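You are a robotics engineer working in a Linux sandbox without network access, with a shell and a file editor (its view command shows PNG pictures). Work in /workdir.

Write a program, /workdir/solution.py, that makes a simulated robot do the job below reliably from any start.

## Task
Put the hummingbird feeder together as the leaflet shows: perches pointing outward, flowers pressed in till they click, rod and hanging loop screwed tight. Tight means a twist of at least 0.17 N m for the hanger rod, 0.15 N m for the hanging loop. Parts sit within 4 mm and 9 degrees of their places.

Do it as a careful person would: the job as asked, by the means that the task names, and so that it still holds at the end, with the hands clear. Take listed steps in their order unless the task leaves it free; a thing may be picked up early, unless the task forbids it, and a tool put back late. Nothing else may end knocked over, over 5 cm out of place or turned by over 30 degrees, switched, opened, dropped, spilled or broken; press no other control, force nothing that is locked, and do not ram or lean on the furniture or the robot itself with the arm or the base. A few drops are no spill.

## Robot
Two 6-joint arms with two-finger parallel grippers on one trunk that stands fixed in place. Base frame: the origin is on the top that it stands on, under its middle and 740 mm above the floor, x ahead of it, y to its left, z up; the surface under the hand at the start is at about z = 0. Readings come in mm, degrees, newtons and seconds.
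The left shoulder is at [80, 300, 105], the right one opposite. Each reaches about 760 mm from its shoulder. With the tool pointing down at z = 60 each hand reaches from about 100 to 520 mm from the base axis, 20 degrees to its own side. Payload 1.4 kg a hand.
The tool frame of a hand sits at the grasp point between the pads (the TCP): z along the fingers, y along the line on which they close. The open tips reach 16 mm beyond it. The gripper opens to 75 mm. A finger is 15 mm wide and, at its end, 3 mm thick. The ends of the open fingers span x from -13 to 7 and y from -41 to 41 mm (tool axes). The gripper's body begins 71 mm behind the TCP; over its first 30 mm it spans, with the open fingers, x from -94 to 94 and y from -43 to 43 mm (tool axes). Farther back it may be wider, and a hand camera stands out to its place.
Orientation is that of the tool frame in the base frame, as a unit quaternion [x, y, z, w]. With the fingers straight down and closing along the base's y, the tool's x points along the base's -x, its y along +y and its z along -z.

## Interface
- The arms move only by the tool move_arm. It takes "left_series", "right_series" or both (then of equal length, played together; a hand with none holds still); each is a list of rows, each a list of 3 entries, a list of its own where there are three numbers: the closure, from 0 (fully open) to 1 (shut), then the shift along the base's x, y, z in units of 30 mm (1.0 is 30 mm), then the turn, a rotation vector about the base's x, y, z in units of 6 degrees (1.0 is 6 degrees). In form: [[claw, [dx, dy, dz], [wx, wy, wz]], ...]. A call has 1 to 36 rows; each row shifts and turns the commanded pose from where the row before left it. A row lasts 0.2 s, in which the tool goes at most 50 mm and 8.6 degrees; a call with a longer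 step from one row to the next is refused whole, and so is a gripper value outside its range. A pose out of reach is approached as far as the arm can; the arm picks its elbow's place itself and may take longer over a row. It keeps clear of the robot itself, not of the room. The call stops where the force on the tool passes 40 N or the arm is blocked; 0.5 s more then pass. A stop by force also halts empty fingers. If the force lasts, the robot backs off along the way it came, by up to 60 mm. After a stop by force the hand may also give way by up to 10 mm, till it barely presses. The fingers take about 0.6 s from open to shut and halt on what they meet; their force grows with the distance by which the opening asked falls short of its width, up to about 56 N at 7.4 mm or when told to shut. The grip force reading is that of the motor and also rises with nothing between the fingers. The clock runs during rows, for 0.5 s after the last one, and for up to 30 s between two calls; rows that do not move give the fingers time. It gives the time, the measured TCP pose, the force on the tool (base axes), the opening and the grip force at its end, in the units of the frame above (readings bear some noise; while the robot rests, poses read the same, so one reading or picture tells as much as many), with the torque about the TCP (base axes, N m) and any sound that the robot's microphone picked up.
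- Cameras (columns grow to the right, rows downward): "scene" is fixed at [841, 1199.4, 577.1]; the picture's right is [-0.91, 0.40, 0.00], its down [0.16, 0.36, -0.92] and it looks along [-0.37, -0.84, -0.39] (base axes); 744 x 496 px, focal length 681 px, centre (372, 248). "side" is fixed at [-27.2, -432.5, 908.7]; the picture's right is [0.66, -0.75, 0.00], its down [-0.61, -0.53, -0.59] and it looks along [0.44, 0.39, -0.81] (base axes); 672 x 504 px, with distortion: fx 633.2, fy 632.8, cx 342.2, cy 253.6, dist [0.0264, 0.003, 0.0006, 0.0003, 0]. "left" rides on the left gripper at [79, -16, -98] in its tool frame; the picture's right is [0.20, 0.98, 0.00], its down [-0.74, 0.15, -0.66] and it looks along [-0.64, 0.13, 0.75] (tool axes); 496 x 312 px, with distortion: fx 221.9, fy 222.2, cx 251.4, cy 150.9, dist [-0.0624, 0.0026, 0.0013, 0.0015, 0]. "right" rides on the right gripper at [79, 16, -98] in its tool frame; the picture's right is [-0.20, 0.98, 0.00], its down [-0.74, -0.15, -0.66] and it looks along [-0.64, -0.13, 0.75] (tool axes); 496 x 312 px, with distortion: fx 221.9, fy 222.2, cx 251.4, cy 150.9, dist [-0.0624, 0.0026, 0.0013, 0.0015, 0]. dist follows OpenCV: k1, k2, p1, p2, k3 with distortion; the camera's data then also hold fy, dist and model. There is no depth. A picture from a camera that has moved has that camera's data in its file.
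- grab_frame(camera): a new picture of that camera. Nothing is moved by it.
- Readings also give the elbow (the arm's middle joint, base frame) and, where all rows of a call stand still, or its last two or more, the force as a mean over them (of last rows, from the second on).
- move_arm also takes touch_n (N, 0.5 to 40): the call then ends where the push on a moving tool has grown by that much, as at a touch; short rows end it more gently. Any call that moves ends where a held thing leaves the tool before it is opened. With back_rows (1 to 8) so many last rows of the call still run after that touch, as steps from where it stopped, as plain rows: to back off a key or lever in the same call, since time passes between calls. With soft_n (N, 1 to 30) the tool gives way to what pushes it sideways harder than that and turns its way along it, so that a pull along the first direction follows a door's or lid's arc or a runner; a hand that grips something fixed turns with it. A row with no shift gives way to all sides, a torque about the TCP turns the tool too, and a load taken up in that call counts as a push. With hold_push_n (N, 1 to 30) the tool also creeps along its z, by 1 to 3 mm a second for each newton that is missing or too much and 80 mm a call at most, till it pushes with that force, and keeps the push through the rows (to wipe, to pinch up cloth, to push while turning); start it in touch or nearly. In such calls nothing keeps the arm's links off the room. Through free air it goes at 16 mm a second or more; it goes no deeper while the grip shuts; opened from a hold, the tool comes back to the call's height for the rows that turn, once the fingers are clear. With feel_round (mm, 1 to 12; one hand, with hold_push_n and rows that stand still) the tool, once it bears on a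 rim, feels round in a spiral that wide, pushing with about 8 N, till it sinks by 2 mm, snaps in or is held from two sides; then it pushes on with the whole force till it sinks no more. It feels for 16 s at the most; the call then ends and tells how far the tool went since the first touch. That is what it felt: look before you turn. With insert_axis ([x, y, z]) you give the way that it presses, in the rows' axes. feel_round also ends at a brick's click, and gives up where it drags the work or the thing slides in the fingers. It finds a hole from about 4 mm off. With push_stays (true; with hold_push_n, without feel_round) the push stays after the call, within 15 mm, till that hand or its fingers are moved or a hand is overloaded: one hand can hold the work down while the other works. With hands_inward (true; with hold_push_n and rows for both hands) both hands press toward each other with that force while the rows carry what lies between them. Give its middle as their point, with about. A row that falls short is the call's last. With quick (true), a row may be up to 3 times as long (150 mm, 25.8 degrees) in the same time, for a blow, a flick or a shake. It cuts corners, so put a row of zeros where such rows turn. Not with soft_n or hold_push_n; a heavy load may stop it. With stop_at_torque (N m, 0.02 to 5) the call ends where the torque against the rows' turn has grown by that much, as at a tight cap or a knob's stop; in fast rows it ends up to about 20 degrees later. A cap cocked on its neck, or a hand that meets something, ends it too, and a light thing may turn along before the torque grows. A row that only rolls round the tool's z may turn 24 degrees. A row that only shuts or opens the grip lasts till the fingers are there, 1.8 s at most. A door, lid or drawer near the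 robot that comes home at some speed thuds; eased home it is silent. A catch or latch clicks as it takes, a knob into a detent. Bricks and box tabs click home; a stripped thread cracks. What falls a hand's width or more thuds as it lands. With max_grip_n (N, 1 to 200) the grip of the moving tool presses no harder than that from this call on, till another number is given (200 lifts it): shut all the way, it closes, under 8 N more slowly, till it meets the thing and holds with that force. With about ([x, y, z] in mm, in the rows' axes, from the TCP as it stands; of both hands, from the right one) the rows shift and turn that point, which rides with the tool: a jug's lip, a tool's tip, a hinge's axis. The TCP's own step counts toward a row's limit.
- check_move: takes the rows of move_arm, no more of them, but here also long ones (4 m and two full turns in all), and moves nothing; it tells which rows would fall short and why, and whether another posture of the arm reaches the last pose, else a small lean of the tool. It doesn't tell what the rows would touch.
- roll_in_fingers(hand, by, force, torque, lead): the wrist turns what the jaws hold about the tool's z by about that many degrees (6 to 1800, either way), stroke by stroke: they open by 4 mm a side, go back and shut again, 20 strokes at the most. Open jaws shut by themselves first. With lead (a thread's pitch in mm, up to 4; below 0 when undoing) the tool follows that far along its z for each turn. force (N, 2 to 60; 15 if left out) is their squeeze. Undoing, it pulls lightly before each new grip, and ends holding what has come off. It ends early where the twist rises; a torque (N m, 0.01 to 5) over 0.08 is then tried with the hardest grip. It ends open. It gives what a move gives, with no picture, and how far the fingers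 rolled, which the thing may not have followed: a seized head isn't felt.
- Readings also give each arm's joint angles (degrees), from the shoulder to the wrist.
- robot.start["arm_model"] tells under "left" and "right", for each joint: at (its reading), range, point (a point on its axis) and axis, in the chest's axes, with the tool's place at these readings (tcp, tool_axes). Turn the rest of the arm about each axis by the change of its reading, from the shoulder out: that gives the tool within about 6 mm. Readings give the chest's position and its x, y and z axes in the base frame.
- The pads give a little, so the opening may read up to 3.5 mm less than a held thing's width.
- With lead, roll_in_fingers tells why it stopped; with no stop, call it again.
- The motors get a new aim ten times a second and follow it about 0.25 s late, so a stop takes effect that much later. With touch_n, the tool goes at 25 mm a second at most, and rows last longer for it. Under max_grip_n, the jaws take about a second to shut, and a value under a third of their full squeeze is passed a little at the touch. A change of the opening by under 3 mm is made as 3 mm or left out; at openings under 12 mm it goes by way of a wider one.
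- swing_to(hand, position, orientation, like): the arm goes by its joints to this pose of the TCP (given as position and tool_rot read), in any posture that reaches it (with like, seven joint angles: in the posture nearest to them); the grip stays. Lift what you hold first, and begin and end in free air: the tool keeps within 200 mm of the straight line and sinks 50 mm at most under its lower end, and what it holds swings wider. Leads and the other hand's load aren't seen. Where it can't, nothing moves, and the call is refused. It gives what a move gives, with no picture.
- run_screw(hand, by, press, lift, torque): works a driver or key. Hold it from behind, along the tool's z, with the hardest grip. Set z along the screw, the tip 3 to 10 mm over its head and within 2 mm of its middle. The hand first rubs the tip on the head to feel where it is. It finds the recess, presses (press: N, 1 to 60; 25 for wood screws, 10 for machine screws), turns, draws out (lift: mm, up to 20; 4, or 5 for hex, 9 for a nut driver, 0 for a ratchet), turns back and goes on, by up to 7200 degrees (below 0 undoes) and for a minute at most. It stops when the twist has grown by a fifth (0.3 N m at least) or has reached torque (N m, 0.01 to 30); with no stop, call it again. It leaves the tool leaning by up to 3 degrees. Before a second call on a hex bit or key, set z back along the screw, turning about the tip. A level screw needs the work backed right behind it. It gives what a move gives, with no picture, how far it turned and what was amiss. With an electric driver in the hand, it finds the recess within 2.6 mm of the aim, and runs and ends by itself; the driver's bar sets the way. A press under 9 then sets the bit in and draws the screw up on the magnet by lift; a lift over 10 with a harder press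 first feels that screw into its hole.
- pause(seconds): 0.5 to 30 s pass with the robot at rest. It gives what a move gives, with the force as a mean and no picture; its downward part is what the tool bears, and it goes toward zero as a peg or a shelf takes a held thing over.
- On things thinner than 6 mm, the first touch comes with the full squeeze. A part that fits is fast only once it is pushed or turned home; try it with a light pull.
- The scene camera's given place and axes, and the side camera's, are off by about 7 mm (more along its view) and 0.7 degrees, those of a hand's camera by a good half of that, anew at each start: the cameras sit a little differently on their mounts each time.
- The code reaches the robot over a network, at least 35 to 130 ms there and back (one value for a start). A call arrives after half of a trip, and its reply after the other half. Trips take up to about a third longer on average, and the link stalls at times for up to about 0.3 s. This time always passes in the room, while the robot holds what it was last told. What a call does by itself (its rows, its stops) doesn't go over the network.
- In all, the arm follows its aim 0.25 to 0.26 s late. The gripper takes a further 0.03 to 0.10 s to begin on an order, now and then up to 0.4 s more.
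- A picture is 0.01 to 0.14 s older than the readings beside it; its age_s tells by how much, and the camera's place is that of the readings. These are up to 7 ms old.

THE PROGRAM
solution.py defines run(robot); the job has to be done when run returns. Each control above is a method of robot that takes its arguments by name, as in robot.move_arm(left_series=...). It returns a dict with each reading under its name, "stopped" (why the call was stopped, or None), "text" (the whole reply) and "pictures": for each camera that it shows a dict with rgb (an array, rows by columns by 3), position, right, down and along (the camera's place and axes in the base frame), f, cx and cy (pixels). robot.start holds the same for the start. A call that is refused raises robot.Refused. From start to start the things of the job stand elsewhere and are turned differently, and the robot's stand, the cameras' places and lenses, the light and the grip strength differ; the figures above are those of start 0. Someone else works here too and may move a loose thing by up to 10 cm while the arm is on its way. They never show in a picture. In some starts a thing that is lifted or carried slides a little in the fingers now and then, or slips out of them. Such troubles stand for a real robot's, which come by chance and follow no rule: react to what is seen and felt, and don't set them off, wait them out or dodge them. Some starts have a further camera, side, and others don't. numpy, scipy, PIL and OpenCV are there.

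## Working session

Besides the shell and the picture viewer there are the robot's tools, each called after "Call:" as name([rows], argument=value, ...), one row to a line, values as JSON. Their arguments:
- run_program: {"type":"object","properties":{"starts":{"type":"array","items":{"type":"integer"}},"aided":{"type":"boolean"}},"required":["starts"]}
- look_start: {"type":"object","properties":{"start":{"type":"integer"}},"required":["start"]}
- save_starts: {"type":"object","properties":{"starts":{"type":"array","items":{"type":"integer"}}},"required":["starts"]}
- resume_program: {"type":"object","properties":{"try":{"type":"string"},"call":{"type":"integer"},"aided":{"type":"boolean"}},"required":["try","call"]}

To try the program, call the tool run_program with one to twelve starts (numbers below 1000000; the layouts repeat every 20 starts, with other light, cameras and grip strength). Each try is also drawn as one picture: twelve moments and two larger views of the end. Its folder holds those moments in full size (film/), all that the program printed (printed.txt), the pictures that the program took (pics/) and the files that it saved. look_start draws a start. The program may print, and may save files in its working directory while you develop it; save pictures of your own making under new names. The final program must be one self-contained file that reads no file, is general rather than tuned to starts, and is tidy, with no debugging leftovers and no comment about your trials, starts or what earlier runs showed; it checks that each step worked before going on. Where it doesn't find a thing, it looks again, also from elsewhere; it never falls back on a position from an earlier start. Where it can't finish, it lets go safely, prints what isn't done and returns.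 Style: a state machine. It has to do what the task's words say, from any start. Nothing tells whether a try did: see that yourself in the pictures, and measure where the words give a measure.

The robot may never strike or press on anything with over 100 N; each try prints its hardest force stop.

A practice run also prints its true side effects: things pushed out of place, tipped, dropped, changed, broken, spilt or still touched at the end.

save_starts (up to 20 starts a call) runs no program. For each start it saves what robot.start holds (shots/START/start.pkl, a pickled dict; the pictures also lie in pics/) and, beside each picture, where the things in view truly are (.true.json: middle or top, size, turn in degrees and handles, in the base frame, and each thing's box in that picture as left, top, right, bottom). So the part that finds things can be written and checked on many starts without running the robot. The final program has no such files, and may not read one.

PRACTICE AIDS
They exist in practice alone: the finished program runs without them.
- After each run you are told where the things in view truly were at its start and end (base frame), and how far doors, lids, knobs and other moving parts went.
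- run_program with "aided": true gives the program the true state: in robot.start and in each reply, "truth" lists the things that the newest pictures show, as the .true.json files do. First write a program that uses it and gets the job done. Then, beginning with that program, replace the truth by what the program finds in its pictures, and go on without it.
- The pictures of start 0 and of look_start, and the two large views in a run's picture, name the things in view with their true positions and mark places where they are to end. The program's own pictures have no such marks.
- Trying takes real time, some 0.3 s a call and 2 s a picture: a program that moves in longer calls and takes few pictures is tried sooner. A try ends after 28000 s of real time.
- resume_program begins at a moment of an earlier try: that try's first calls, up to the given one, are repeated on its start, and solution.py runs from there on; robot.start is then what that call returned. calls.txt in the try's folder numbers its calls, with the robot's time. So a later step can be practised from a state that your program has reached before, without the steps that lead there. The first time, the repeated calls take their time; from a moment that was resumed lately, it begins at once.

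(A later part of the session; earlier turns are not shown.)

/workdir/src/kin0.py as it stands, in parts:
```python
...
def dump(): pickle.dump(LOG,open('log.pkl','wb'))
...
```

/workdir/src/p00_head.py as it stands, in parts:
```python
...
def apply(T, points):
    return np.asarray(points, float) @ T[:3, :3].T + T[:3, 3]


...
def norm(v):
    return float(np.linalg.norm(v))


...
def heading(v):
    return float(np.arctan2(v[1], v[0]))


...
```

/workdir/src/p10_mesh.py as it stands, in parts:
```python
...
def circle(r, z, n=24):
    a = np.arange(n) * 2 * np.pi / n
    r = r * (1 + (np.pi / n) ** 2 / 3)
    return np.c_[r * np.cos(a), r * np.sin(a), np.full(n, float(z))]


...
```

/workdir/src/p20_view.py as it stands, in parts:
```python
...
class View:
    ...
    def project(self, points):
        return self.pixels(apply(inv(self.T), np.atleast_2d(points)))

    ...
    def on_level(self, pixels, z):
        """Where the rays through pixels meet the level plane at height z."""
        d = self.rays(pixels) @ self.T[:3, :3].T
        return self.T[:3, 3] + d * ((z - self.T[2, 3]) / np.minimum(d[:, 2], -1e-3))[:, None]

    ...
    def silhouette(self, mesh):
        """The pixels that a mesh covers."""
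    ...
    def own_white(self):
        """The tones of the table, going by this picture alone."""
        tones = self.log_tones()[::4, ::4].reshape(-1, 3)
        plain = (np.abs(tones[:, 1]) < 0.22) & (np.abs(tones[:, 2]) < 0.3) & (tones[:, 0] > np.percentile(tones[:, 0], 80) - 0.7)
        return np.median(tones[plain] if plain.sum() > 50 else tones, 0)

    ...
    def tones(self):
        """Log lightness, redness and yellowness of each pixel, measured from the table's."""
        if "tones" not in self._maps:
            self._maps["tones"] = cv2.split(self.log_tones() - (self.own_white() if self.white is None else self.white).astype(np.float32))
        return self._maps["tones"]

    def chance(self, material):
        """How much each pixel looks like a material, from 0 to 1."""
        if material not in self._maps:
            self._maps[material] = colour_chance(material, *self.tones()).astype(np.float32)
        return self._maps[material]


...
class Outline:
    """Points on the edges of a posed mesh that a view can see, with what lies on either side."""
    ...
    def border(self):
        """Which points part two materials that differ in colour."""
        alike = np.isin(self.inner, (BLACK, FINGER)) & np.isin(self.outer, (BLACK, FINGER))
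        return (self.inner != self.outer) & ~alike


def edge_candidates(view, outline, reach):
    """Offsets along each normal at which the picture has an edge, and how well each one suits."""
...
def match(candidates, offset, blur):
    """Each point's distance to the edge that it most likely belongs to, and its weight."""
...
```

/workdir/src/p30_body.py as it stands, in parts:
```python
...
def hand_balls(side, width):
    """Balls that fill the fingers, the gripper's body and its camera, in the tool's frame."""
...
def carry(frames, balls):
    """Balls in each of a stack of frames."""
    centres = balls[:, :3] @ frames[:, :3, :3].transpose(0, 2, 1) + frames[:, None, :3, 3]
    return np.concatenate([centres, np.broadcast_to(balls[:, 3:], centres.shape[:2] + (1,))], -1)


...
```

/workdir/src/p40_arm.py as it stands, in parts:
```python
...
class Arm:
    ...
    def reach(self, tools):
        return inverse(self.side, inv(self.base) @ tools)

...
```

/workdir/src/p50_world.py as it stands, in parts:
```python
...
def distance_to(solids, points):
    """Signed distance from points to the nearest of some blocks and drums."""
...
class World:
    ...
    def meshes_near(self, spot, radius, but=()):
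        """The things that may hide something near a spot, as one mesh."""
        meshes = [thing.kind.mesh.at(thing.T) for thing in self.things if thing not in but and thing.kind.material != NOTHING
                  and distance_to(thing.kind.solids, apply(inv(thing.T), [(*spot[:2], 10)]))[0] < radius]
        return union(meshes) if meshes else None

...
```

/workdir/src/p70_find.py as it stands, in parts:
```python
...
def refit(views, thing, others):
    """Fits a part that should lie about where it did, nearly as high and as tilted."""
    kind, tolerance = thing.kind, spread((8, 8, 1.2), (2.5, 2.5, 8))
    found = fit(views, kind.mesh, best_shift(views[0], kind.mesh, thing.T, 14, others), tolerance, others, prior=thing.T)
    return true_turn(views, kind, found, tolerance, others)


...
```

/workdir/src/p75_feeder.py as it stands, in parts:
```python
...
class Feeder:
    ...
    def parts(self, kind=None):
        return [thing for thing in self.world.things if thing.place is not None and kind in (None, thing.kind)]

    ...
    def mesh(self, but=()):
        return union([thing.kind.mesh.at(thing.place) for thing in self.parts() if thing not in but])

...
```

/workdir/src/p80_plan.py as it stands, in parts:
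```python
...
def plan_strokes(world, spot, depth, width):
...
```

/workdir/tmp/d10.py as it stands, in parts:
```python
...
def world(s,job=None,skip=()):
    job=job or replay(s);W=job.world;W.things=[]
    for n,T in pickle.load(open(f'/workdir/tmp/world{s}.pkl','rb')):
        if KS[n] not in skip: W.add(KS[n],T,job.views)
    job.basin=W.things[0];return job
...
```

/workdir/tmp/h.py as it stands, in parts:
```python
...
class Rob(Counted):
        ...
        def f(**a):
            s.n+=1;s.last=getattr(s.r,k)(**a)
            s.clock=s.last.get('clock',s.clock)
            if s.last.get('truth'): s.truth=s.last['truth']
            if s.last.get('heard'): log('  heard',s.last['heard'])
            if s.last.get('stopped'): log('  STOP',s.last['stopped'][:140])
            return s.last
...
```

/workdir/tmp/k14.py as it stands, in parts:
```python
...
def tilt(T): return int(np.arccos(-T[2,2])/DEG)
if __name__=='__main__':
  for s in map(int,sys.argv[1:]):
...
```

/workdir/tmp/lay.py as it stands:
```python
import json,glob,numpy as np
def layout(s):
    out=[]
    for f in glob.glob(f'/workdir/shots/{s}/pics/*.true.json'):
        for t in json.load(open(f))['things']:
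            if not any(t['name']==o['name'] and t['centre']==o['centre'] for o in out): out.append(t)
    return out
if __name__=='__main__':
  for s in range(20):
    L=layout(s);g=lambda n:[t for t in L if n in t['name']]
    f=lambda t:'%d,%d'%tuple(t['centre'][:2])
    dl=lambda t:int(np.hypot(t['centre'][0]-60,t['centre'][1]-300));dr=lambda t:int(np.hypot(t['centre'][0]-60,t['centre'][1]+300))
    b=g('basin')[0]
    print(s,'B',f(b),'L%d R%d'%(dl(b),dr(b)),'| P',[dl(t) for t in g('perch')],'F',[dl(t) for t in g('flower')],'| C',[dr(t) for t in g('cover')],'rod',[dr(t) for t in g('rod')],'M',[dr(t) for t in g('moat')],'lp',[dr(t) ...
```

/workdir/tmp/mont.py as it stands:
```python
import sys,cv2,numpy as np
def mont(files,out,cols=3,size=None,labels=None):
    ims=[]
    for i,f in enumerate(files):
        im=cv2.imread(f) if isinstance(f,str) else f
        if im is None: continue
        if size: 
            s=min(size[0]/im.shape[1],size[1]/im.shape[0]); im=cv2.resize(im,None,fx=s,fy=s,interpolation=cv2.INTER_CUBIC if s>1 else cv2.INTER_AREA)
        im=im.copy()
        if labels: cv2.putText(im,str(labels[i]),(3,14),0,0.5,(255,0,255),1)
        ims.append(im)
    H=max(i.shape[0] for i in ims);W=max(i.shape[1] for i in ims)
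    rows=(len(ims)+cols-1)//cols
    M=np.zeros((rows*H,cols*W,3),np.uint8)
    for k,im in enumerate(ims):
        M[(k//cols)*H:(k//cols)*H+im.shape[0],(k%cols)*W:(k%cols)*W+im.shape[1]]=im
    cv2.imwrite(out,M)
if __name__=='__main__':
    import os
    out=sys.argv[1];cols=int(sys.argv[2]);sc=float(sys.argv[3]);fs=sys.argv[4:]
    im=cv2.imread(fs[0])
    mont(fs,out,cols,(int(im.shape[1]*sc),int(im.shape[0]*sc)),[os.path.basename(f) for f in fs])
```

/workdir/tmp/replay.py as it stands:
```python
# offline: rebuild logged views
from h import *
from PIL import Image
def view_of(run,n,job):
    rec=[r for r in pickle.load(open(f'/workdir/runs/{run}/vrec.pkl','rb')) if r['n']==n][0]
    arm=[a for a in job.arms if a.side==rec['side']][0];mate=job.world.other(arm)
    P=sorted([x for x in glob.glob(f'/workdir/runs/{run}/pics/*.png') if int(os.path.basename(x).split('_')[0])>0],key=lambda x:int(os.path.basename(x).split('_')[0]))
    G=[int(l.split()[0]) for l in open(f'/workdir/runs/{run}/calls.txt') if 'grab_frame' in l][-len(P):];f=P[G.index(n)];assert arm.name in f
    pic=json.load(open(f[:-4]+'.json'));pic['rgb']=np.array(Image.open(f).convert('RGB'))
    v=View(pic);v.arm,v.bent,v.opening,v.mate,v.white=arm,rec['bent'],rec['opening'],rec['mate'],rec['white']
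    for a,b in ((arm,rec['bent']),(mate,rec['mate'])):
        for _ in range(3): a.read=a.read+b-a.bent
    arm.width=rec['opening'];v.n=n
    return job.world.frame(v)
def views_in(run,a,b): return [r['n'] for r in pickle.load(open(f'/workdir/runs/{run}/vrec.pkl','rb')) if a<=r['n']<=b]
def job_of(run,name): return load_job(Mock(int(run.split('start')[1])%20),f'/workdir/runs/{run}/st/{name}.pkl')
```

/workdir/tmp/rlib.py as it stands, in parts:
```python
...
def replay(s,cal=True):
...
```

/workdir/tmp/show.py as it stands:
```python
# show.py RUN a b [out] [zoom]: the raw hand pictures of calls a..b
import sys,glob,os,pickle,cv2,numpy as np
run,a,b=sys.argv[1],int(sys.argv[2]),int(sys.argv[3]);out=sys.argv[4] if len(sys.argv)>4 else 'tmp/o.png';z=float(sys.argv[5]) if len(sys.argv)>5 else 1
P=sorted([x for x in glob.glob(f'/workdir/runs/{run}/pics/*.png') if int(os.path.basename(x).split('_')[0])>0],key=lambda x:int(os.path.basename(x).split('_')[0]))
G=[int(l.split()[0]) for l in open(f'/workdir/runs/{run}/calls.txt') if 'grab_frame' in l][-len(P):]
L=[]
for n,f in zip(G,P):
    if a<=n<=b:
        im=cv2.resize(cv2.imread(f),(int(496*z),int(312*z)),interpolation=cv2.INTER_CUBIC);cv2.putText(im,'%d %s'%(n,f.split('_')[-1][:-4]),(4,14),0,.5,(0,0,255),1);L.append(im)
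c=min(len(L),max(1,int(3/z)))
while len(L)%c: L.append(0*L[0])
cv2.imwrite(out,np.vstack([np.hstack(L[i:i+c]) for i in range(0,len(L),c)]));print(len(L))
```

View /workdir/tmp/o.png

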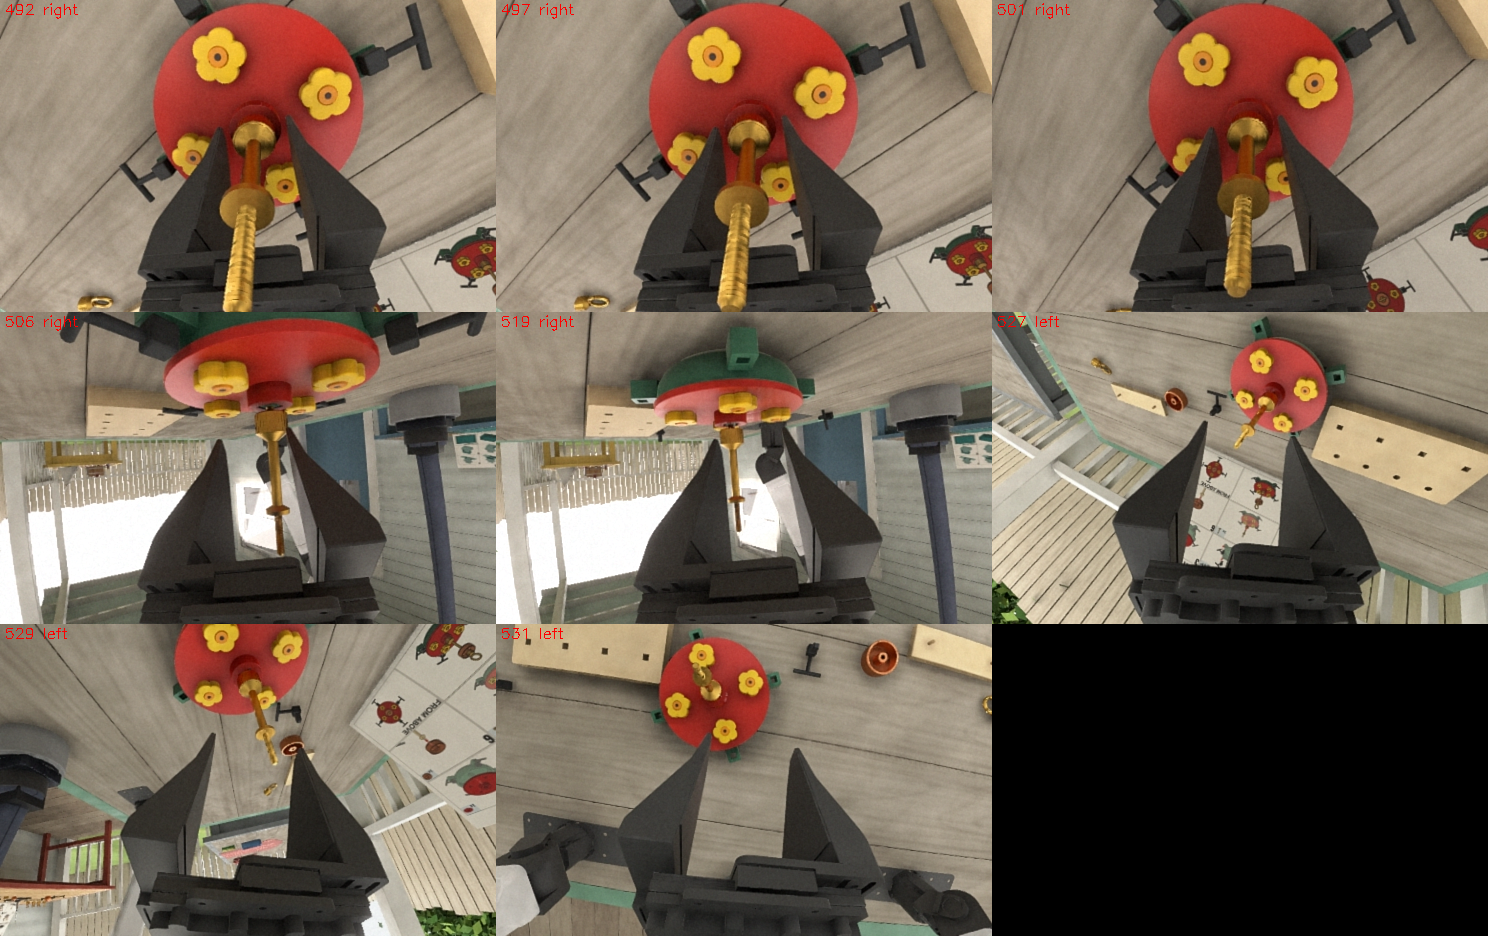

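```bash
cd /workdir && cat > tmp/t2.py <<'E'
from replay import *
run='044_start5'
for nm in ('507_tighten','462_screw'):
    job=job_of(run,nm);s=job.stroke;arm=s.arm
    print(nm,arm.name,s.first/DEG,s.last/DEG,'tool z',s.tool[:3,2].round(2),'tool x',s.tool[:3,0].round(2),s.tool[:3,3], 'feeder',job.feeder.T[:3,3],heading(job.feeder.T[:3,0])/DEG)
    for hd in (s.first,s.first-6*DEG,s.last):
        T=s.at(job.hub(),hd)[0];q=arm.reach(T);print('q',(q/DEG).round())
        for w in (40,24):
            B=carry(T[None],hand_balls(arm.side,w))[0]
            print(w,[(t.kind.name,round((distance_to(t.kind.solids,apply(inv(t.T),B[:,:3]))-B[:,3]).min(),1)) for t in job.feeder.parts()],'z',(B[:,2]-B[:,3]).min().round(1))
    for st in plan_strokes(job.world,job.hub(),9,40): print(st.arm.name,round(st.first/DEG),round(st.last/DEG),round((st.first-st.last)/DEG),'lean',round(np.arctan2(-st.tool[0,2],-st.tool[2,2])/DEG))
E
cd tmp && python t2.py
```

```text
507_tighten right 135.0 -34.999999999999986 tool z [ 0.77  0.   -0.64] tool x [-0.64  0.   -0.77] [-7.54  0.    5.02] feeder [337.07  17.64   0.59] -12.764757894220768
q [  35.   39.   72.   82.   49. -106.]
40 [('basin', np.float64(11.4)), ('cover', np.float64(4.0)), ('flower', np.float64(15.6)), ('flower', np.float64(24.7)), ('flower', np.float64(18.1)), ('flower', np.float64(20.6)), ('rod', np.float64(6.6)), ('perch', np.float64(67.7)), ('perch', np.float64(55.4)), ('perch', np.float64(55.3)), ('perch', np.float64(62.2))] z 50.1
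24 [('basin', np.float64(5.2)), ('cover', np.float64(1.8)), ('flower', np.float64(20.4)), ('flower', np.float64(26.5)), ('flower', np.float64(23.2)), ('flower', np.float64(21.8)), ('rod', np.float64(-0.1)), ('perch', np.float64(71.2)), ('perch', np.float64(57.9)), ('perch', np.float64(60.6)), ('perch', np.float64(68.6))] z 50.1
q [ 35.  34.  80.  72.  50. -97.]
40 [('basin', np.float64(11.1)), ('cover', np.float64(4.0)), ('flower', np.float64(16.5)), ('flower', np.float64(22.9)), ('flower', np.float64(19.4)), ('flower', np.float64(19.4)), ('rod', np.float64(6.6)), ('perch', np.float64(66.0)), ('perch', np.float64(55.0)), ('perch', np.float64(54.8)), ('perch', np.float64(63.2))] z 50.1
24 [('basin', np.float64(4.8)), ('cover', np.float64(1.8)), ('flower', np.float64(20.5)), ('flower', np.float64(25.5)), ('flower', np.float64(23.7)), ('flower', np.float64(21.2)), ('rod', np.float64(-0.1)), ('perch', np.float64(70.4)), ('perch', np.float64(58.0)), ('perch', np.float64(59.3)), ('perch', np.float64(69.0))] z 50.1
q [ 64.  38.  73.  80. -48. 104.]
40 [('basin', np.float64(12.3)), ('cover', np.float64(4.0)), ('flower', np.float64(16.2)), ('flower', np.float64(23.1)), ('flower', np.float64(14.6)), ('flower', np.float64(28.1)), ('rod', np.float64(6.2)), ('perch', np.float64(40.6)), ('perch', np.float64(70.8)), ('perch', np.float64(61.1)), ('perch', np.float64(57.5))] z 50.1
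24 [('basin', np.float64(5.8)), ('cover', np.float64(1.7)), ('flower', np.float64(22.4)), ('flower', np.float64(23.1)), ('flower', np.float64(20.5)), ('flower', np.float64(28.4)), ('rod', np.float64(-0.1)), ('perch', np.float64(40.6)), ('perch', np.float64(72.9)), ('perch', np.float64(68.2)), ('perch', np.float64(63.8))] z 50.1
left 75 25 50 lean 17
left -120 -170 50 lean 17
left 80 30 50 lean 22
left -125 -170 45 lean 22
left 80 35 45 lean 30
left -130 -170 40 lean 30
left 80 40 40 lean 40
left -135 -175 40 lean 40
left 80 45 35 lean 50
left -140 -160 20 lean 50
left 40 -130 170 lean -50
right 170 130 40 lean 17
right -30 -75 45 lean 17
right 175 130 45 lean 22
right -35 -75 40 lean 22
right 175 135 40 lean 30
right -35 -75 40 lean 30
right 175 140 35 lean 40
right -40 -75 35 lean 40
right 170 165 5 lean 50
right -45 -70 25 lean 50
right 135 -35 170 lean -50
462_screw right -29.999999999999996 -74.99999999999999 tool z [-0.29  0.   -0.96] tool x [-0.96  0.    0.29] [1.68 0.   8.9 ] feeder [336.08  18.41   0.42] -12.369334066499428
q [38. 42. 64. 81. 16. 67.]
40 [('basin', np.float64(13.7)), ('cover', np.float64(5.6)), ('flower', np.float64(15.1)), ('flower', np.float64(27.3)), ('flower', np.float64(15.5)), ('flower', np.float64(23.1)), ('rod', np.float64(7.5)), ('perch', np.float64(70.0)), ('perch', np.float64(51.8)), ('perch', np.float64(58.1)), ('perch', np.float64(60.1))] z 58.1
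24 [('basin', np.float64(7.9)), ('cover', np.float64(4.1)), ('flower', np.float64(21.3)), ('flower', np.float64(26.9)), ('flower', np.float64(21.8)), ('flower', np.float64(22.5)), ('rod', np.float64(-0.1)), ('perch', np.float64(71.5)), ('perch', np.float64(52.5)), ('perch', np.float64(64.9)), ('perch', np.float64(67.3))] z 58.1
q [37. 39. 69. 77. 17. 73.]
40 [('basin', np.float64(13.2)), ('cover', np.float64(5.6)), ('flower', np.float64(15.5)), ('flower', np.float64(25.2)), ('flower', np.float64(15.7)), ('flower', np.float64(21.7)), ('rod', np.float64(7.5)), ('perch', np.float64(68.1)), ('perch', np.float64(50.9)), ('perch', np.float64(56.5)), ('perch', np.float64(60.2))] z 58.1
24 [('basin', np.float64(7.6)), ('cover', np.float64(4.1)), ('flower', np.float64(20.9)), ('flower', np.float64(25.7)), ('flower', np.float64(21.6)), ('flower', np.float64(21.7)), ('rod', np.float64(-0.1)), ('perch', np.float64(70.4)), ('perch', np.float64(52.4)), ('perch', np.float64(62.9)), ('perch', np.float64(67.2))] z 58.1
q [ 38.  21.  96.  56.  16. 114.]
40 [('basin', np.float64(12.8)), ('cover', np.float64(5.6)), ('flower', np.float64(20.5)), ('flower', np.float64(15.9)), ('flower', np.float64(23.8)), ('flower', np.float64(15.9)), ('rod', np.float64(7.8)), ('perch', np.float64(60.4)), ('perch', np.float64(55.8)), ('perch', np.float64(50.2)), ('perch', np.float64(67.0))] z 58.1
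24 [('basin', np.float64(7.3)), ('cover', np.float64(4.1)), ('flower', np.float64(21.1)), ('flower', np.float64(21.6)), ('flower', np.float64(25.0)), ('flower', np.float64(20.8)), ('rod', np.float64(-0.1)), ('perch', np.float64(67.1)), ('perch', np.float64(61.9)), ('perch', np.float64(52.0)), ('perch', np.float64(69.9))] z 58.1
left 75 25 50 lean 17
left -120 -170 50 lean 17
left 80 30 50 lean 22
left -125 -170 45 lean 22
left 80 35 45 lean 30
left -130 -170 40 lean 30
left 80 40 40 lean 40
left -135 -175 40 lean 40
left 80 45 35 lean 50
left -140 -160 20 lean 50
right 170 130 40 lean 17
right -30 -75 45 lean 17
right 175 130 45 lean 22
right -35 -75 40 lean 22
right 175 135 40 lean 30
right -35 -75 40 lean 30
right 175 140 35 lean 40
right -40 -75 35 lean 40
right -45 -70 25 lean 50
```

```bash
cd /workdir && awk '/^choose_part call 230/,/^choose_part call 245/' runs/044_start3/log.txt | cut -c1-200 | head -40; python tmp/show.py 044_start3 228 250
```

```text
choose_part call 230 t 494
  plan perch [332.  72.  14.] [ 0.36  0.93 -0.  ] right lay w 5.7 cost 14.6 tilts 28 63 to [245. 126.  11.]
approach call 230 t 494
   grip 75 -> 75.0 g 0.0
    fit perch v[233] s 0.38 seen 178 d [ 1.2  1.2 -0.2 -0.2  0.   1.4]
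  TROUBLE the perch is not as it was seen
recover call 233 t 502
   press 0 F [-0.1  0.3  1.7] 
   press 0 F [0.5 0.7 0.4] 
search call 237 t 507
take_stock call 245 t 529
  stock [] leads []
choose_part call 245 t 529
6
```

View /workdir/tmp/o.png

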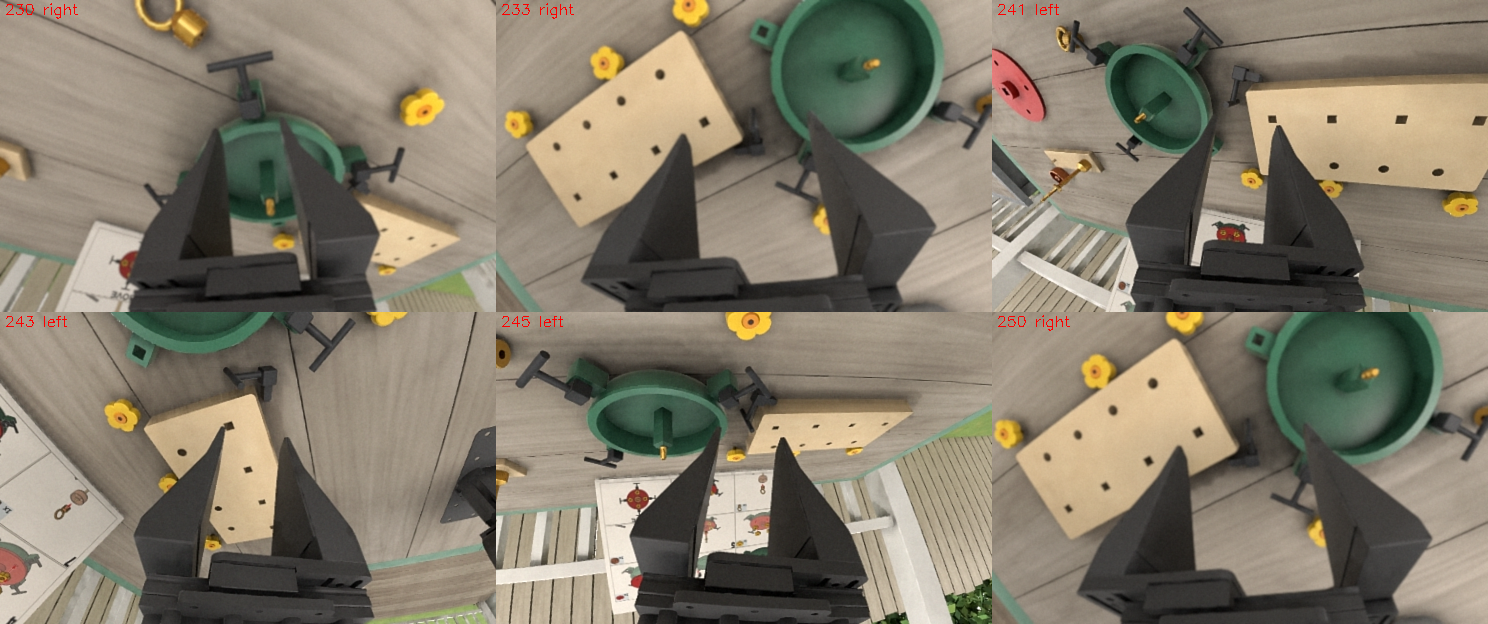

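```bash
cd /workdir && grep -n "def overlay" -A32 tmp/dev.py | head -70; cat > tmp/t3.py <<'E'
from replay import *
def dots(v,mesh,T,others,half=32,Z=7):
    o=Outline(v,mesh,T,others);c=edge_candidates(v,o,2.5);miss,w=match(c,np.zeros(len(o.point)),0.6)
    m=v.project(apply(T,mesh.V.mean(0)))[0].astype(int);x0,y0=np.clip(m-half,0,[v.width-2*half,v.height-2*half])
    out=[]
    for im in (np.clip(v.rgb*1.5,0,255).astype(np.uint8)[...,::-1],np.dstack([(v.chance(mesh.material[0])*255).astype(np.uint8)]*3)):
        im=cv2.resize(np.ascontiguousarray(im[y0:y0+2*half,x0:x0+2*half]),None,fx=Z,fy=Z,interpolation=cv2.INTER_CUBIC)
        for p,w_,b in zip(o.pixel,w,o.border()):
            cv2.circle(im,tuple(((p-(x0,y0)+.5)*Z).astype(int).tolist()),2,(255,128,0) if not b else (0,255,0) if w_>.5 else (0,0,255),-1)
        out.append(im)
    return np.vstack(out)
if __name__=='__main__':
  L=[]
  for run,nm,n in (('044_start3','230_approach',233),('044_start7','353_approach',None),('044_start5','179_approach',None),('044_start4','283_approach',None)):
    job=job_of(run,nm);n=n or views_in(run,int(nm.split('_')[0])+1,9999)[0];v=view_of(run,n,job);th=job.move.thing
    oth=job.world.meshes_near(th.centre,th.kind.size+20,[th]);f=refit([v],th,oth);print(run,f.score,f.seen,gap(f.T,th.T),v.white,v.own_white())
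    L.append(dots(v,th.kind.mesh,f.T,oth,Z=6))
  cv2.imwrite('o.png',np.hstack(L))
E
cd tmp && python t3.py
```

```text
6:def overlay(view,items,half=None,size=380,gam=0.7,centre=None,others=None):
7-    """items: list of (mesh,T)"""
8-    outs=[Outline(view,m,T,others,500) for m,T in items]
9-    px=np.vstack([o.pixel for o in outs])
10-    if centre is None: centre=(px.min(0)+px.max(0))/2 if len(px) else view.centre
11-    if half is None: half=(px.max(0)-px.min(0)).max()/2+8 if len(px) else 100
12-    s=size/2/half
13-    M=np.array([[s,0,(half-centre[0])*s],[0,s,(half-centre[1])*s]],float)
14-    im=cv2.warpAffine(np.ascontiguousarray(view.rgb[:,:,::-1]),M,(size,size),flags=cv2.INTER_CUBIC)
15-    im=(255*(np.clip(im,0,255)/255.)**gam).astype(np.uint8)
16-    for o in outs:
17-        for p,b in zip(o.pixel,o.border()):
18-            q=(p-centre+half)*s
19-            cv2.circle(im,(int(q[0]*16),int(q[1]*16)),14,(255,0,255) if b else (255,255,0),-1,cv2.LINE_AA,4)
20-    return im
21-def label(im,t):
22-    cv2.putText(im,str(t),(3,14),0,0.5,(0,0,0),3);cv2.putText(im,str(t),(3,14),0,0.5,(255,255,255),1);return im
044_start3 0.37815126050420167 178.5 (0.9210067073916036, 1.5388465241495959) [5.02 0.08 0.1 ] [5.05 0.08 0.11]
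044_start7 0.4444444444444444 175.5 (1.0429817346334245, 0.5211092211034402) [5.04 0.07 0.11] [4.98 0.07 0.11]
044_start5 0.22695035460992907 211.5 (8.851606025493489, 16.565180480062605) [4.9  0.07 0.13] [4.8  0.07 0.14]
044_start4 0.0 195.0 (0.7455235739227828, 0.3329172686924265) [4.99 0.05 0.1 ] [4.97 0.04 0.1 ]
```

View /workdir/tmp/o.png

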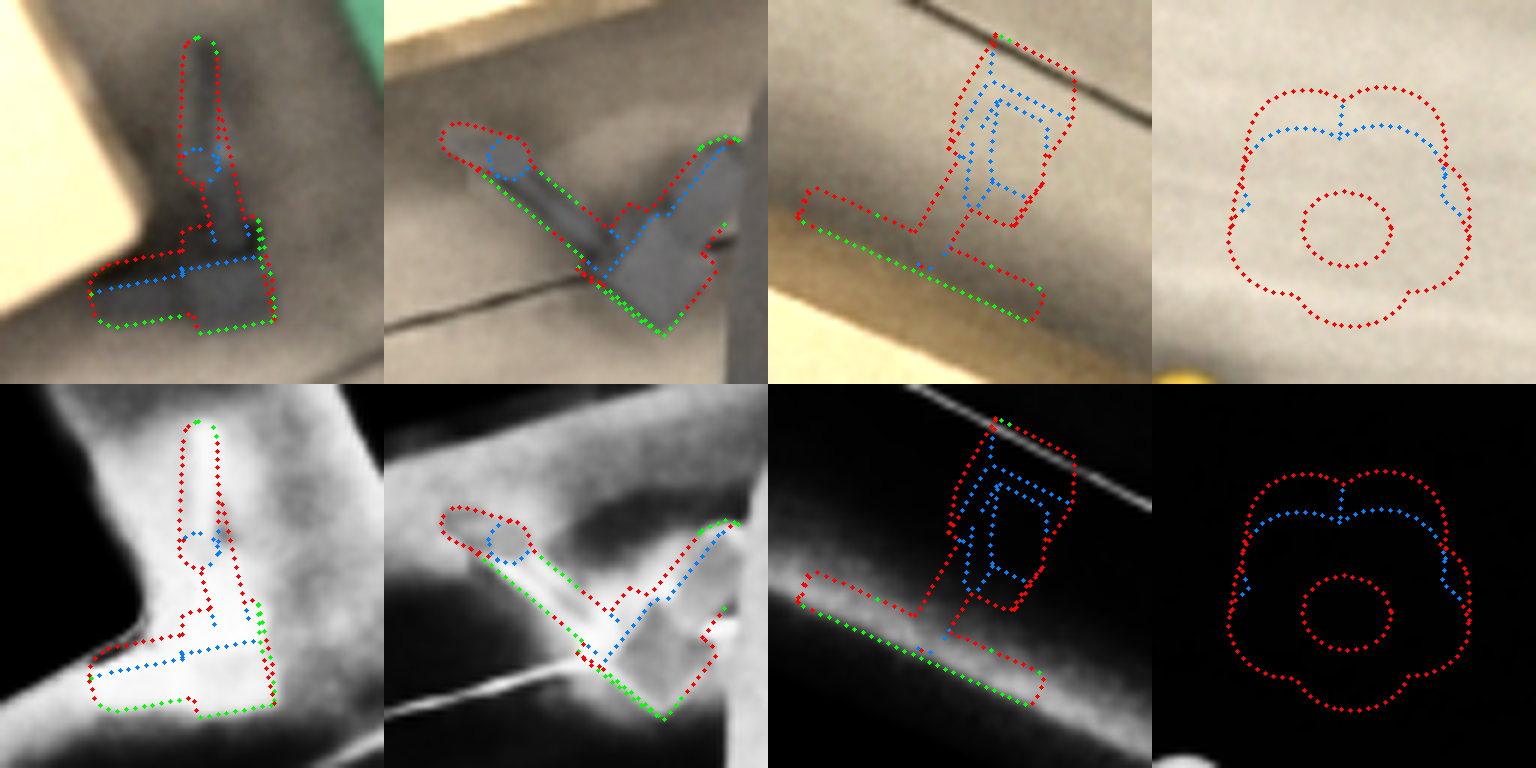

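```bash
cd /workdir && cat tmp/rlib.py; cat tmp/d8.py; cat tmp/xlib.py | head -120; ls tmp/world*.pkl | wc -l
```

```text
from xlib import *
def replay(s,cal=True):
    job=Job(Mock(s));f=glob.glob(f'/workdir/runs/03[34]_start{s}/v.pkl')[0]
    A={a.side:a for a in job.arms}
    if cal:
        C,B=pickle.load(open(f'/workdir/tmp/cal{s}.pkl','rb'));job.basin=Thing(BASIN,B)
        for a,c in zip(job.arms,C): a.base,a.offsets,a.mount=c
    for d in pickle.load(open(f,'rb')):
        v=View(d['pic'],np.eye(4));v.arm,v.bent,v.opening,v.mate=A[d['side']],d['bent'],d['opening'],d['mate'];job.views.append(job.world.frame(v))
    for a in job.arms:
        vs=[v for v in job.views if v.arm is a];a.white=np.median([v.own_white() for v in vs],0)
        for v in vs: v.white=a.white;v._maps={}
    return job
def sees(v,p,b=20):
    px=v.project(p);return v.inside(px,b)[0] and sample(v.clear,px[None])[0,0]>.5 and apply(inv(v.T),p)[2]>.55*norm(p-v.T[:3,3])
from rlib import *
def furnish(job):
    W=job.world;W.things=[job.basin]
    for v in job.views: v.explain(BASIN.mesh.at(job.basin.T))
    for k,p,tu in FURNISHINGS:
        sc,T=find_furnishing(job.views,k,p,tu)
        f=fit(best_views(job.views,apply(T,k.centre*[1,1,.3]),8),k.mesh,T,spread((6,6,.01),(.01,.01,3)),reach=8)
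        W.things.append(Thing(k,f.T))
        for v in job.views: v.explain(k.mesh.at(f.T))
def terr(s,k,T):
    L=[t for t in layout(s) if KN.get(t['name']) is k];c=apply(T,TC[k.name]);t=min(L,key=lambda t:norm(c-t['centre']))
    return '%.0fmm t%.0f/%.0f'%(norm(c-t['centre']),np.arccos(np.clip(T[2,2],-1,1))/DEG,t['tilt'])
if __name__=='__main__':
  _loc=locate;LOG=[]
  import dev
  def locate(*a):
    f=_loc(*a);LOG.append(f);return f
  dev.locate=locate
  for s in map(int,sys.argv[1:]):
    job=replay(s);furnish(job);W=job.world;t0=time.time();bad=[];low=[];tries=0
    for k,n in ((COVER,1),(FLOWER,4),(MOAT,1),(ROD,1),(LOOP,1),(PERCH,4)):
        LOG.clear();R=find_parts(W,job.views,k,n);tries+=len(LOG)-n
        L=[t for t in layout(s) if KN.get(t['name']) is k];ok=True
        for t in L:
            r=min(R,key=lambda r:norm(apply(r.T,TC[k.name])-t['centre'])) if R else None
            if r is None or norm(apply(r.T,TC[k.name])-t['centre'])>5.5 or abs(np.arccos(np.clip(r.T[2,2],-1,1))/DEG-t['tilt'])>8: ok=False
        if not ok: bad.append(k.name+': '+' | '.join('s%.2f d%.2f f%.2f %s'%(f.score,f.detail,f.fill,terr(s,k,f.T)) for f in LOG if f.T is not None))
        low+=[(f.score,k.name) for f in LOG if any(f.T is r.T for r in R)]
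    pickle.dump([(t.kind.name,t.T) for t in W.things],open(f'world{s}.pkl','wb'))
    print(s,'%.0fs'%(time.time()-t0),'extra',tries,'low %.2f %s'%min(low),*['\n    '+b for b in bad],flush=True)
# experiment helpers (aided)
from dev import *
from lay import layout
KN={'feeder basin':BASIN,'feeder cover':COVER,'feeding flower':FLOWER,'bird perch':PERCH,'ant moat':MOAT,'hanger rod':ROD,'hanging loop':LOOP}
TC={'basin':(0,0,34),'cover':(0,0,10),'flower':(0,0,10.5),'perch':(14.5,0,15.5),'moat':(0,0,10),'rod':(0,0,53.5),'loop':(0,0,25.5)}
LEAF=Kind('leaflet',box(-210,210,-96,96,0,265,WOOD),[block(-225,225,-12,40,0,330,pose(rx(-36*DEG),(0,-100,0)))])
def tpose(t):
    k=KN[t['name']];R=rz(t['yaw']*DEG)@(ry if k is not LOOP else rx)(t['tilt']*DEG)
    return pose(R,np.array(t['centre'])-R@TC[k.name])
def truth_world(arms,things):
    W=World(arms)
    for t in things:
        if t['name'] in KN: W.things.append(Thing(KN[t['name']],tpose(t)))
        elif t['name']=='leaflet': W.things.append(Thing(LEAF,pose(rz(t['yaw']*DEG),t['centre'][:2]+[0])))
    return W
def do_calib(W,n=8):
    basin=W.all(BASIN)[0];S=[];F={}
    for arm in W.arms: arm.resync()
    for arm in W.arms: W.park(arm)
    for arm in W.arms:
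        Q=vantages(W,arm,basin.centre,200,340,1500,40)
        vs=[]
        for q in varied(Q,arm.q,n):
            W.go(arm,q);v=arm.picture();vs.append(v)
            f=fit([v],BASIN.mesh,best_shift(v,BASIN.mesh,basin.T,36),spread(25,8),reach=16,most=400)
            if f.score>.55: S.append(Sighting(v,basin,f))
        F[arm]=fit_fingers(arm,vs);W.park(arm)
    m=calibrate(W.arms,S,F)
    print('cal',basin.T[:2,3],round(heading(basin.T[:3,0])/DEG,1),np.round(m,1))
    for a in W.arms: print(a.name,a.offsets/DEG,a.base[:3,3],rotvec(a.base[:3,:3])/DEG,a.mount[:3,3]-stated_mount(a.side)[:3,3],round(F[a].score,2))
def save_state(W,name):
    pickle.dump(([{k:(v.__dict__ if k=='lag' else v) for k,v in a.__dict__.items() if k not in('robot','reply','load')} for a in W.arms],[(t.kind.name,t.T,t.place) for t in W.things],[W.things.index(a.load) if a.load else None for a in W.arms]),open(f'/workdir/tmp/st_{name}.pkl','wb'))
def load_state(robot,name):
    A,T,L=pickle.load(open(f'/workdir/tmp/st_{name}.pkl','rb'));arms=[Arm(robot,'left'),Arm(robot,'right')];W=World(arms)
    K={k.name:k for k in list(KN.values())+[LEAF]}
    for n,t,p in T: W.things.append(Thing(K[n],t));W.things[-1].place=p
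    for a,d,l in zip(arms,A,L): lag=d.pop('lag',{});a.__dict__.update(d);a.lag.__dict__.update(lag);a.load=None if l is None else W.things[l]
    return W
class Counted:
    def __init__(s,robot): s.r=robot;s.n=0;s.start=robot.start;s.Refused=robot.Refused;s.last=robot.start
    def __getattr__(s,k):
        def f(**a):
            s.n+=1;s.last=getattr(s.r,k)(**a)
            for key,val in s.last.items():
                if key not in s.start and key not in('stopped','text') and 'mean force' not in key and 'joints allow' not in key and key not in('heard','taken') and k!='check_move': print('KEY',key,str(val)[:150])
            for w in ('click','crack','thud'):
                if w in s.last.get('text',''): t=s.last['text'];i=t.index(w);print('TEXT',repr(t[max(0,i-60):i+60]))
            return s.last
        return f
def pinches(centre,closing,depth,step=10):
    out=[]
    for y in (np.array(closing,float),-np.array(closing,float)):
        z0=unit(np.cross(y,np.cross(-UP,y))) if abs(y[2])<.9 else X_AXIS
        for a in range(0,360,step):
            z=rotation(y*a*DEG)@z0
            out.append(pose(np.c_[np.cross(y,z),y,z],centre)@shift(1+(9-depth)*.4,0,-depth))
    return np.array(out)
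def rate(W,arm,tools,width,lift=35,skip=(),other=False):
    up=tools.copy();up[:,2,3]+=lift
    Q0,Q1=arm.reach(tools),arm.reach(up)
    room=np.minimum(room_in_joints(Q0),room_in_joints(Q1));ok=room>3
    clear=np.full(len(tools),-9.)
    if ok.any():
        b=hand_balls(arm.side,width)
        clear[ok]=np.min([W.clearance(arm,Q0[ok]+t*(Q1-Q0)[ok],b,skip,other,15) for t in (0,.3,1)],0)
    tilt=np.arccos(np.clip(-tools[:,2,2],-1,1))/DEG
    return np.where(ok&(clear>.5),3*np.exp(-room/8)+4*np.exp(-np.maximum(clear,0)/2.5)+(tilt/40)**2,np.inf),room,clear
PICS=[]
def shot(v,items,text='',**k): PICS.append(label(overlay(v,items,**k),text))
def flush(name='m.png',cols=5):
    if PICS: mont(PICS,name,cols)
def st(arm,ref=None):
    T=arm.pose
    return 'p %s%s F %s M %s w %.1f %s'%(T[:3,3] if ref is None else T[:3,3]-ref[:3,3],'' if ref is None else ' r %s'%(rotvec(T[:3,:3]@ref[:3,:3].T)/DEG),arm.felt[:3].round(1),arm.felt[3:],arm.width,arm.heard.strip())
def tr(robot,name): return [(t['centre'],t['yaw'],t['tilt']) for t in robot.last.get('truth',[]) if name in t['name']]
def near(W,kind,x,y): return min(W.all(kind),key=lambda t:np.hypot(t.centre[0]-x,t.centre[1]-y))
def choose(W,arm,thing,G,goal,w0,w1,skip=()):
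    c0,_,_=rate(W,arm,G,w0);G1=goal@inv(thing.T)@G;c1,_,_=rate(W,arm,G1,w1,skip=skip)
    k=int(np.argmin(c0+c1));print('grasp',k,round(c0[k],1),round(c1[k],1),G[k][:3,2],G1[k][:3,2],G1[k][:3,0]);return inv(thing.T)@G[k]
def pick(W,arm,thing,rel,width,force,lift=40,prior=spread((10,10,1),(1,1,10))):
    arm.grip(width);W.go(arm,moved(thing.T@rel,[0,0,35]));m=thing.kind.mesh
    v=arm.picture();f=fit([v],m,best_shift(v,m,thing.T,14),prior,reach=8);shot(v,[(m,f.T)],'%.2f'%f.score)
    print('d',difference(f.T,thing.T,thing.kind.centre)*[1,1,1,57,57,57]);thing.T=f.T
    T=thing.T@rel;arm.line(T,5);arm.grip(0,force);arm.send(arm.aim[None],3);print('grip',st(arm,T),arm.reply[arm.name+'_grasp_force'])
    arm.load,arm.hold=thing,inv(arm.pose)@thing.T
    arm.line(moved(T,[0,0,lift]))
    v=arm.picture();f=fit([v],m,arm.pose@arm.hold,spread(2,3),reach=8);shot(v,[(m,f.T)],'%.2f'%f.score)
    print('hold',difference(inv(arm.pose)@f.T,arm.hold,thing.kind.centre)*[1,1,1,57,57,57],arm.felt[:3]);arm.hold=inv(arm.pose)@f.T
def both(robot,arm,ref,place,tag,up=False,half=None,name=None,extra=None):
    m=arm.load.kind.mesh;v=arm.picture();o=m.at(arm.pose@arm.hold)
    fb=fit([v],ref.kind.mesh,ref.T,spread((4,4,1),(.5,.5,2)),reach=8,others=o if extra is None else o+extra,most=400)
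    f=fit([v],m,arm.pose@arm.hold,spread(1,2),reach=4,others=ref.kind.mesh.at(fb.T))
    shot(v,[(m,f.T),(ref.kind.mesh,fb.T)],'%s %.2f %.2f'%(tag,f.score,fb.score),half=half,centre=None if half is None else v.project((ref.T@place)[:3,3]+[0,0,15])[0])
    if up: arm.hold=inv(arm.pose)@f.T;ref.T=fb.T
    rel=inv(fb.T@place)@f.T
    print(tag,'rel',rel[:3,3].round(1),(rotvec(rel[:3,:3])/DEG).round(1),'rd',(inv(ref.T@place)@arm.pose@arm.hold)[:3,3].round(1),'F',arm.felt[:3].round(1),[t for t in tr(robot,name or arm.load.kind.name) if np.hypot(*(t[0][:2]-f.T[:2,3]))<30],arm.heard.strip());return rel
def taps(robot,arm,ref,place,touch,half=None,n=8,extra=None):
    W_=None;corr=np.zeros(3)
    for k in range(n):
        goal=ref.T@place@shift(*corr)
        arm.line(moved(goal,[0,0,touch+9])@inv(arm.hold),8,still=0)
        arm.line(moved(goal,[0,0,touch-4])@inv(arm.hold),2.0,free=False)
        rel=both(robot,arm,ref,place,k,half=half,extra=extra)
        if rel[2,3]<touch-1.8: break
        corr[:2]-=rel[:2,3]/(k+2)
    return goal
def rounds(centre,depth,leans=(0,10,20,30),axis=UP):
    out=[]
    for a in range(0,360,15):
        for l in leans:
            for s in ((1,-1) if l else (1,)): out.append(pose(rz(a*DEG)@ry(s*l*DEG)@DOWNWARD,centre)@shift(1+(9-depth)*.4,0,-depth))
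    return np.array(out)
TABLE_SPOTS=np.array([(x,y,10.) for x in range(80,641,40) for y in range(-600,641,40)])
def do_survey(W,n=6):
    things=W.things;W.things=[Thing(UNSEEN,np.eye(4))];vs=[]
    for arm in W.arms: arm.resync()
    for arm in W.arms: W.park(arm)
    for arm in W.arms:
        spots=TABLE_SPOTS[np.hypot(TABLE_SPOTS[:,0]-60,TABLE_SPOTS[:,1]-300*arm.side)<660]
        for q in lookouts(W,arm,spots,n): W.go(arm,q);vs.append(keep(arm.picture(),W,'survey'))
20
```

```bash
cd /workdir/tmp && cat > c1.py <<'E'
from rlib import *
import dev
K={v.name:v for v in vars(dev).values() if isinstance(v,Kind) and v.material!=NOTHING}
IN=[];OUT=[]
for s in range(20):
    job=replay(s);Wd=[(K[n],T) for n,T in pickle.load(open(f'world{s}.pkl','rb'))]
    a=[];b=[]
    for v in job.views:
        t=np.dstack(v.tones());per=np.zeros((v.height,v.width),np.uint8);oth=per.copy();near=per.copy()
        for k,T in Wd:
            if apply(inv(v.T),apply(T,k.centre))[2]<60: continue
            m=v.silhouette(k.mesh.at(T))
            if k is PERCH:
                per|=m
            else: oth|=m
        oth=cv2.dilate(oth,np.ones((3,3),np.uint8))
        yy,xx=np.mgrid[:v.height:2,:v.width:2];P=v.on_level(np.c_[xx.ravel(),yy.ravel()].astype(float),0)
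        tab=((P[:,0]>130)&(P[:,0]<600)&(np.abs(P[:,1])<520)&(np.linalg.norm(P-v.T[:3,3],axis=1)<450)).reshape(xx.shape)
        ok=tab&(v.clear[::2,::2]>.5)&(oth[::2,::2]==0)
        a.append(t[::2,::2][ok&(cv2.erode(per,np.ones((3,3),np.uint8))[::2,::2]>0)])
        o=t[::2,::2][ok&(cv2.dilate(per,np.ones((7,7),np.uint8))[::2,::2]==0)];b.append(o[o[:,0]<-.3])
    a=np.vstack(a);b=np.vstack(b);IN.append(a);OUT.append(b[np.random.permutation(len(b))[:20000]])
    q=lambda x:' '.join('%5.2f'%u for u in np.percentile(x,[10,50,90]))
    print(s,len(a),'L',q(a[:,0]),'R',q(a[:,1]),'Y',q(a[:,2]),'|',len(b),'L',q(b[:,0]),'R',q(b[:,1]),'Y',q(b[:,2]),flush=True)
pickle.dump((IN,OUT),open('c1.pkl','wb'))
im=np.zeros((400,1200,3),np.float32)
for ch,D in ((1,np.vstack(IN)),(2,np.vstack(OUT))):
    for k,(x,y) in enumerate(((D[:,0],D[:,1]),(D[:,0],D[:,2]),(D[:,0],D[:,1]+D[:,2]))):
        H=np.histogram2d(y,x,(100,100),((-.5,.5),(-1.8,0.2)))[0][::-1];im[:,400*k:400*k+400,ch]=cv2.resize((H/H.max())**.4,(400,400),interpolation=0)
im[200]=.5;im[:,240::400]=.5
cv2.imwrite('o.png',im*255)
E
python c1.py
```

```text
0 1620 L -1.29 -0.97 -0.79 R -0.07 -0.05 -0.02 Y -0.11 -0.09 -0.04 | 22496 L -0.69 -0.42 -0.32 R -0.01  0.01  0.02 Y -0.00  0.01  0.03
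1 1413 L -1.28 -1.07 -0.93 R -0.08 -0.04 -0.01 Y -0.11 -0.08 -0.03 | 16579 L -0.76 -0.43 -0.32 R -0.01  0.01  0.03 Y -0.01  0.01  0.03
2 761 L -1.08 -0.87 -0.71 R -0.06 -0.04 -0.01 Y -0.11 -0.09 -0.03 | 18380 L -0.83 -0.45 -0.32 R -0.02  0.00  0.03 Y -0.01  0.01  0.04
3 2042 L -1.21 -0.92 -0.70 R -0.07 -0.04 -0.01 Y -0.11 -0.08 -0.03 | 16239 L -0.70 -0.43 -0.32 R -0.01  0.01  0.03 Y -0.00  0.01  0.03
4 931 L -1.26 -1.04 -0.81 R -0.06 -0.03  0.00 Y -0.09 -0.05 -0.01 | 14556 L -0.74 -0.42 -0.32 R -0.01  0.01  0.03 Y -0.00  0.01  0.03
5 2352 L -1.32 -1.06 -0.83 R -0.07 -0.04 -0.00 Y -0.11 -0.07 -0.02 | 18380 L -0.72 -0.42 -0.32 R -0.01  0.01  0.03 Y -0.01  0.01  0.04
6 1271 L -1.23 -0.94 -0.75 R -0.07 -0.04 -0.01 Y -0.10 -0.07 -0.03 | 18604 L -0.74 -0.44 -0.32 R -0.02  0.01  0.03 Y -0.00  0.01  0.04
7 1025 L -1.12 -0.90 -0.68 R -0.06 -0.05 -0.02 Y -0.10 -0.08 -0.03 | 19979 L -0.74 -0.43 -0.32 R -0.02  0.00  0.03 Y -0.00  0.01  0.04
8 584 L -1.22 -0.84 -0.67 R -0.06 -0.03 -0.00 Y -0.10 -0.07 -0.01 | 18750 L -0.77 -0.44 -0.32 R -0.01  0.00  0.03 Y  0.01  0.02  0.04
9 1061 L -1.38 -1.06 -0.78 R -0.06 -0.03  0.00 Y -0.09 -0.05 -0.01 | 18464 L -0.76 -0.44 -0.32 R -0.01  0.01  0.03 Y  0.01  0.02  0.04
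10 1958 L -1.22 -1.03 -0.84 R -0.07 -0.05 -0.01 Y -0.10 -0.08 -0.04 | 16089 L -0.73 -0.42 -0.32 R -0.01  0.01  0.03 Y -0.00  0.01  0.03
11 1727 L -1.25 -0.98 -0.76 R -0.07 -0.05 -0.01 Y -0.11 -0.07 -0.03 | 19035 L -0.80 -0.44 -0.32 R -0.01  0.00  0.02 Y -0.00  0.01  0.03
12 1013 L -1.38 -1.02 -0.72 R -0.08 -0.05 -0.01 Y -0.11 -0.07 -0.01 | 19771 L -0.70 -0.41 -0.32 R -0.02  0.01  0.03 Y -0.00  0.02  0.04
13 1566 L -1.26 -0.96 -0.78 R -0.07 -0.04 -0.01 Y -0.12 -0.08 -0.03 | 26314 L -0.74 -0.44 -0.32 R -0.02  0.01  0.04 Y -0.00  0.02  0.04
14 1806 L -1.15 -0.96 -0.78 R -0.07 -0.04 -0.01 Y -0.11 -0.08 -0.03 | 17817 L -0.73 -0.41 -0.32 R -0.01  0.01  0.03 Y -0.01  0.01  0.03
15 940 L -1.29 -1.04 -0.83 R -0.07 -0.04 -0.00 Y -0.10 -0.06 -0.01 | 18366 L -0.79 -0.43 -0.32 R -0.02  0.01  0.04 Y -0.00  0.01  0.04
16 1129 L -1.20 -1.01 -0.76 R -0.07 -0.05 -0.02 Y -0.10 -0.07 -0.02 | 16160 L -0.77 -0.44 -0.32 R -0.02  0.00  0.03 Y -0.00  0.02  0.04
17 762 L -1.26 -1.01 -0.75 R -0.05 -0.02  0.02 Y -0.09 -0.05  0.00 | 13010 L -0.77 -0.44 -0.32 R -0.01  0.01  0.03 Y -0.01  0.01  0.03
18 520 L -1.21 -0.95 -0.71 R -0.07 -0.04 -0.00 Y -0.10 -0.07 -0.02 | 21332 L -0.70 -0.42 -0.32 R -0.01  0.01  0.03 Y -0.00  0.01  0.03
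19 1847 L -1.10 -0.85 -0.63 R -0.06 -0.04 -0.02 Y -0.10 -0.08 -0.04 | 17984 L -0.70 -0.41 -0.32 R -0.01  0.00  0.02 Y -0.00  0.01  0.03[ WARN:0@13.687] global loadsave.cpp:1063 imwrite_ Unsupported depth image for selected encoder is fallbacked to CV_8U.
```

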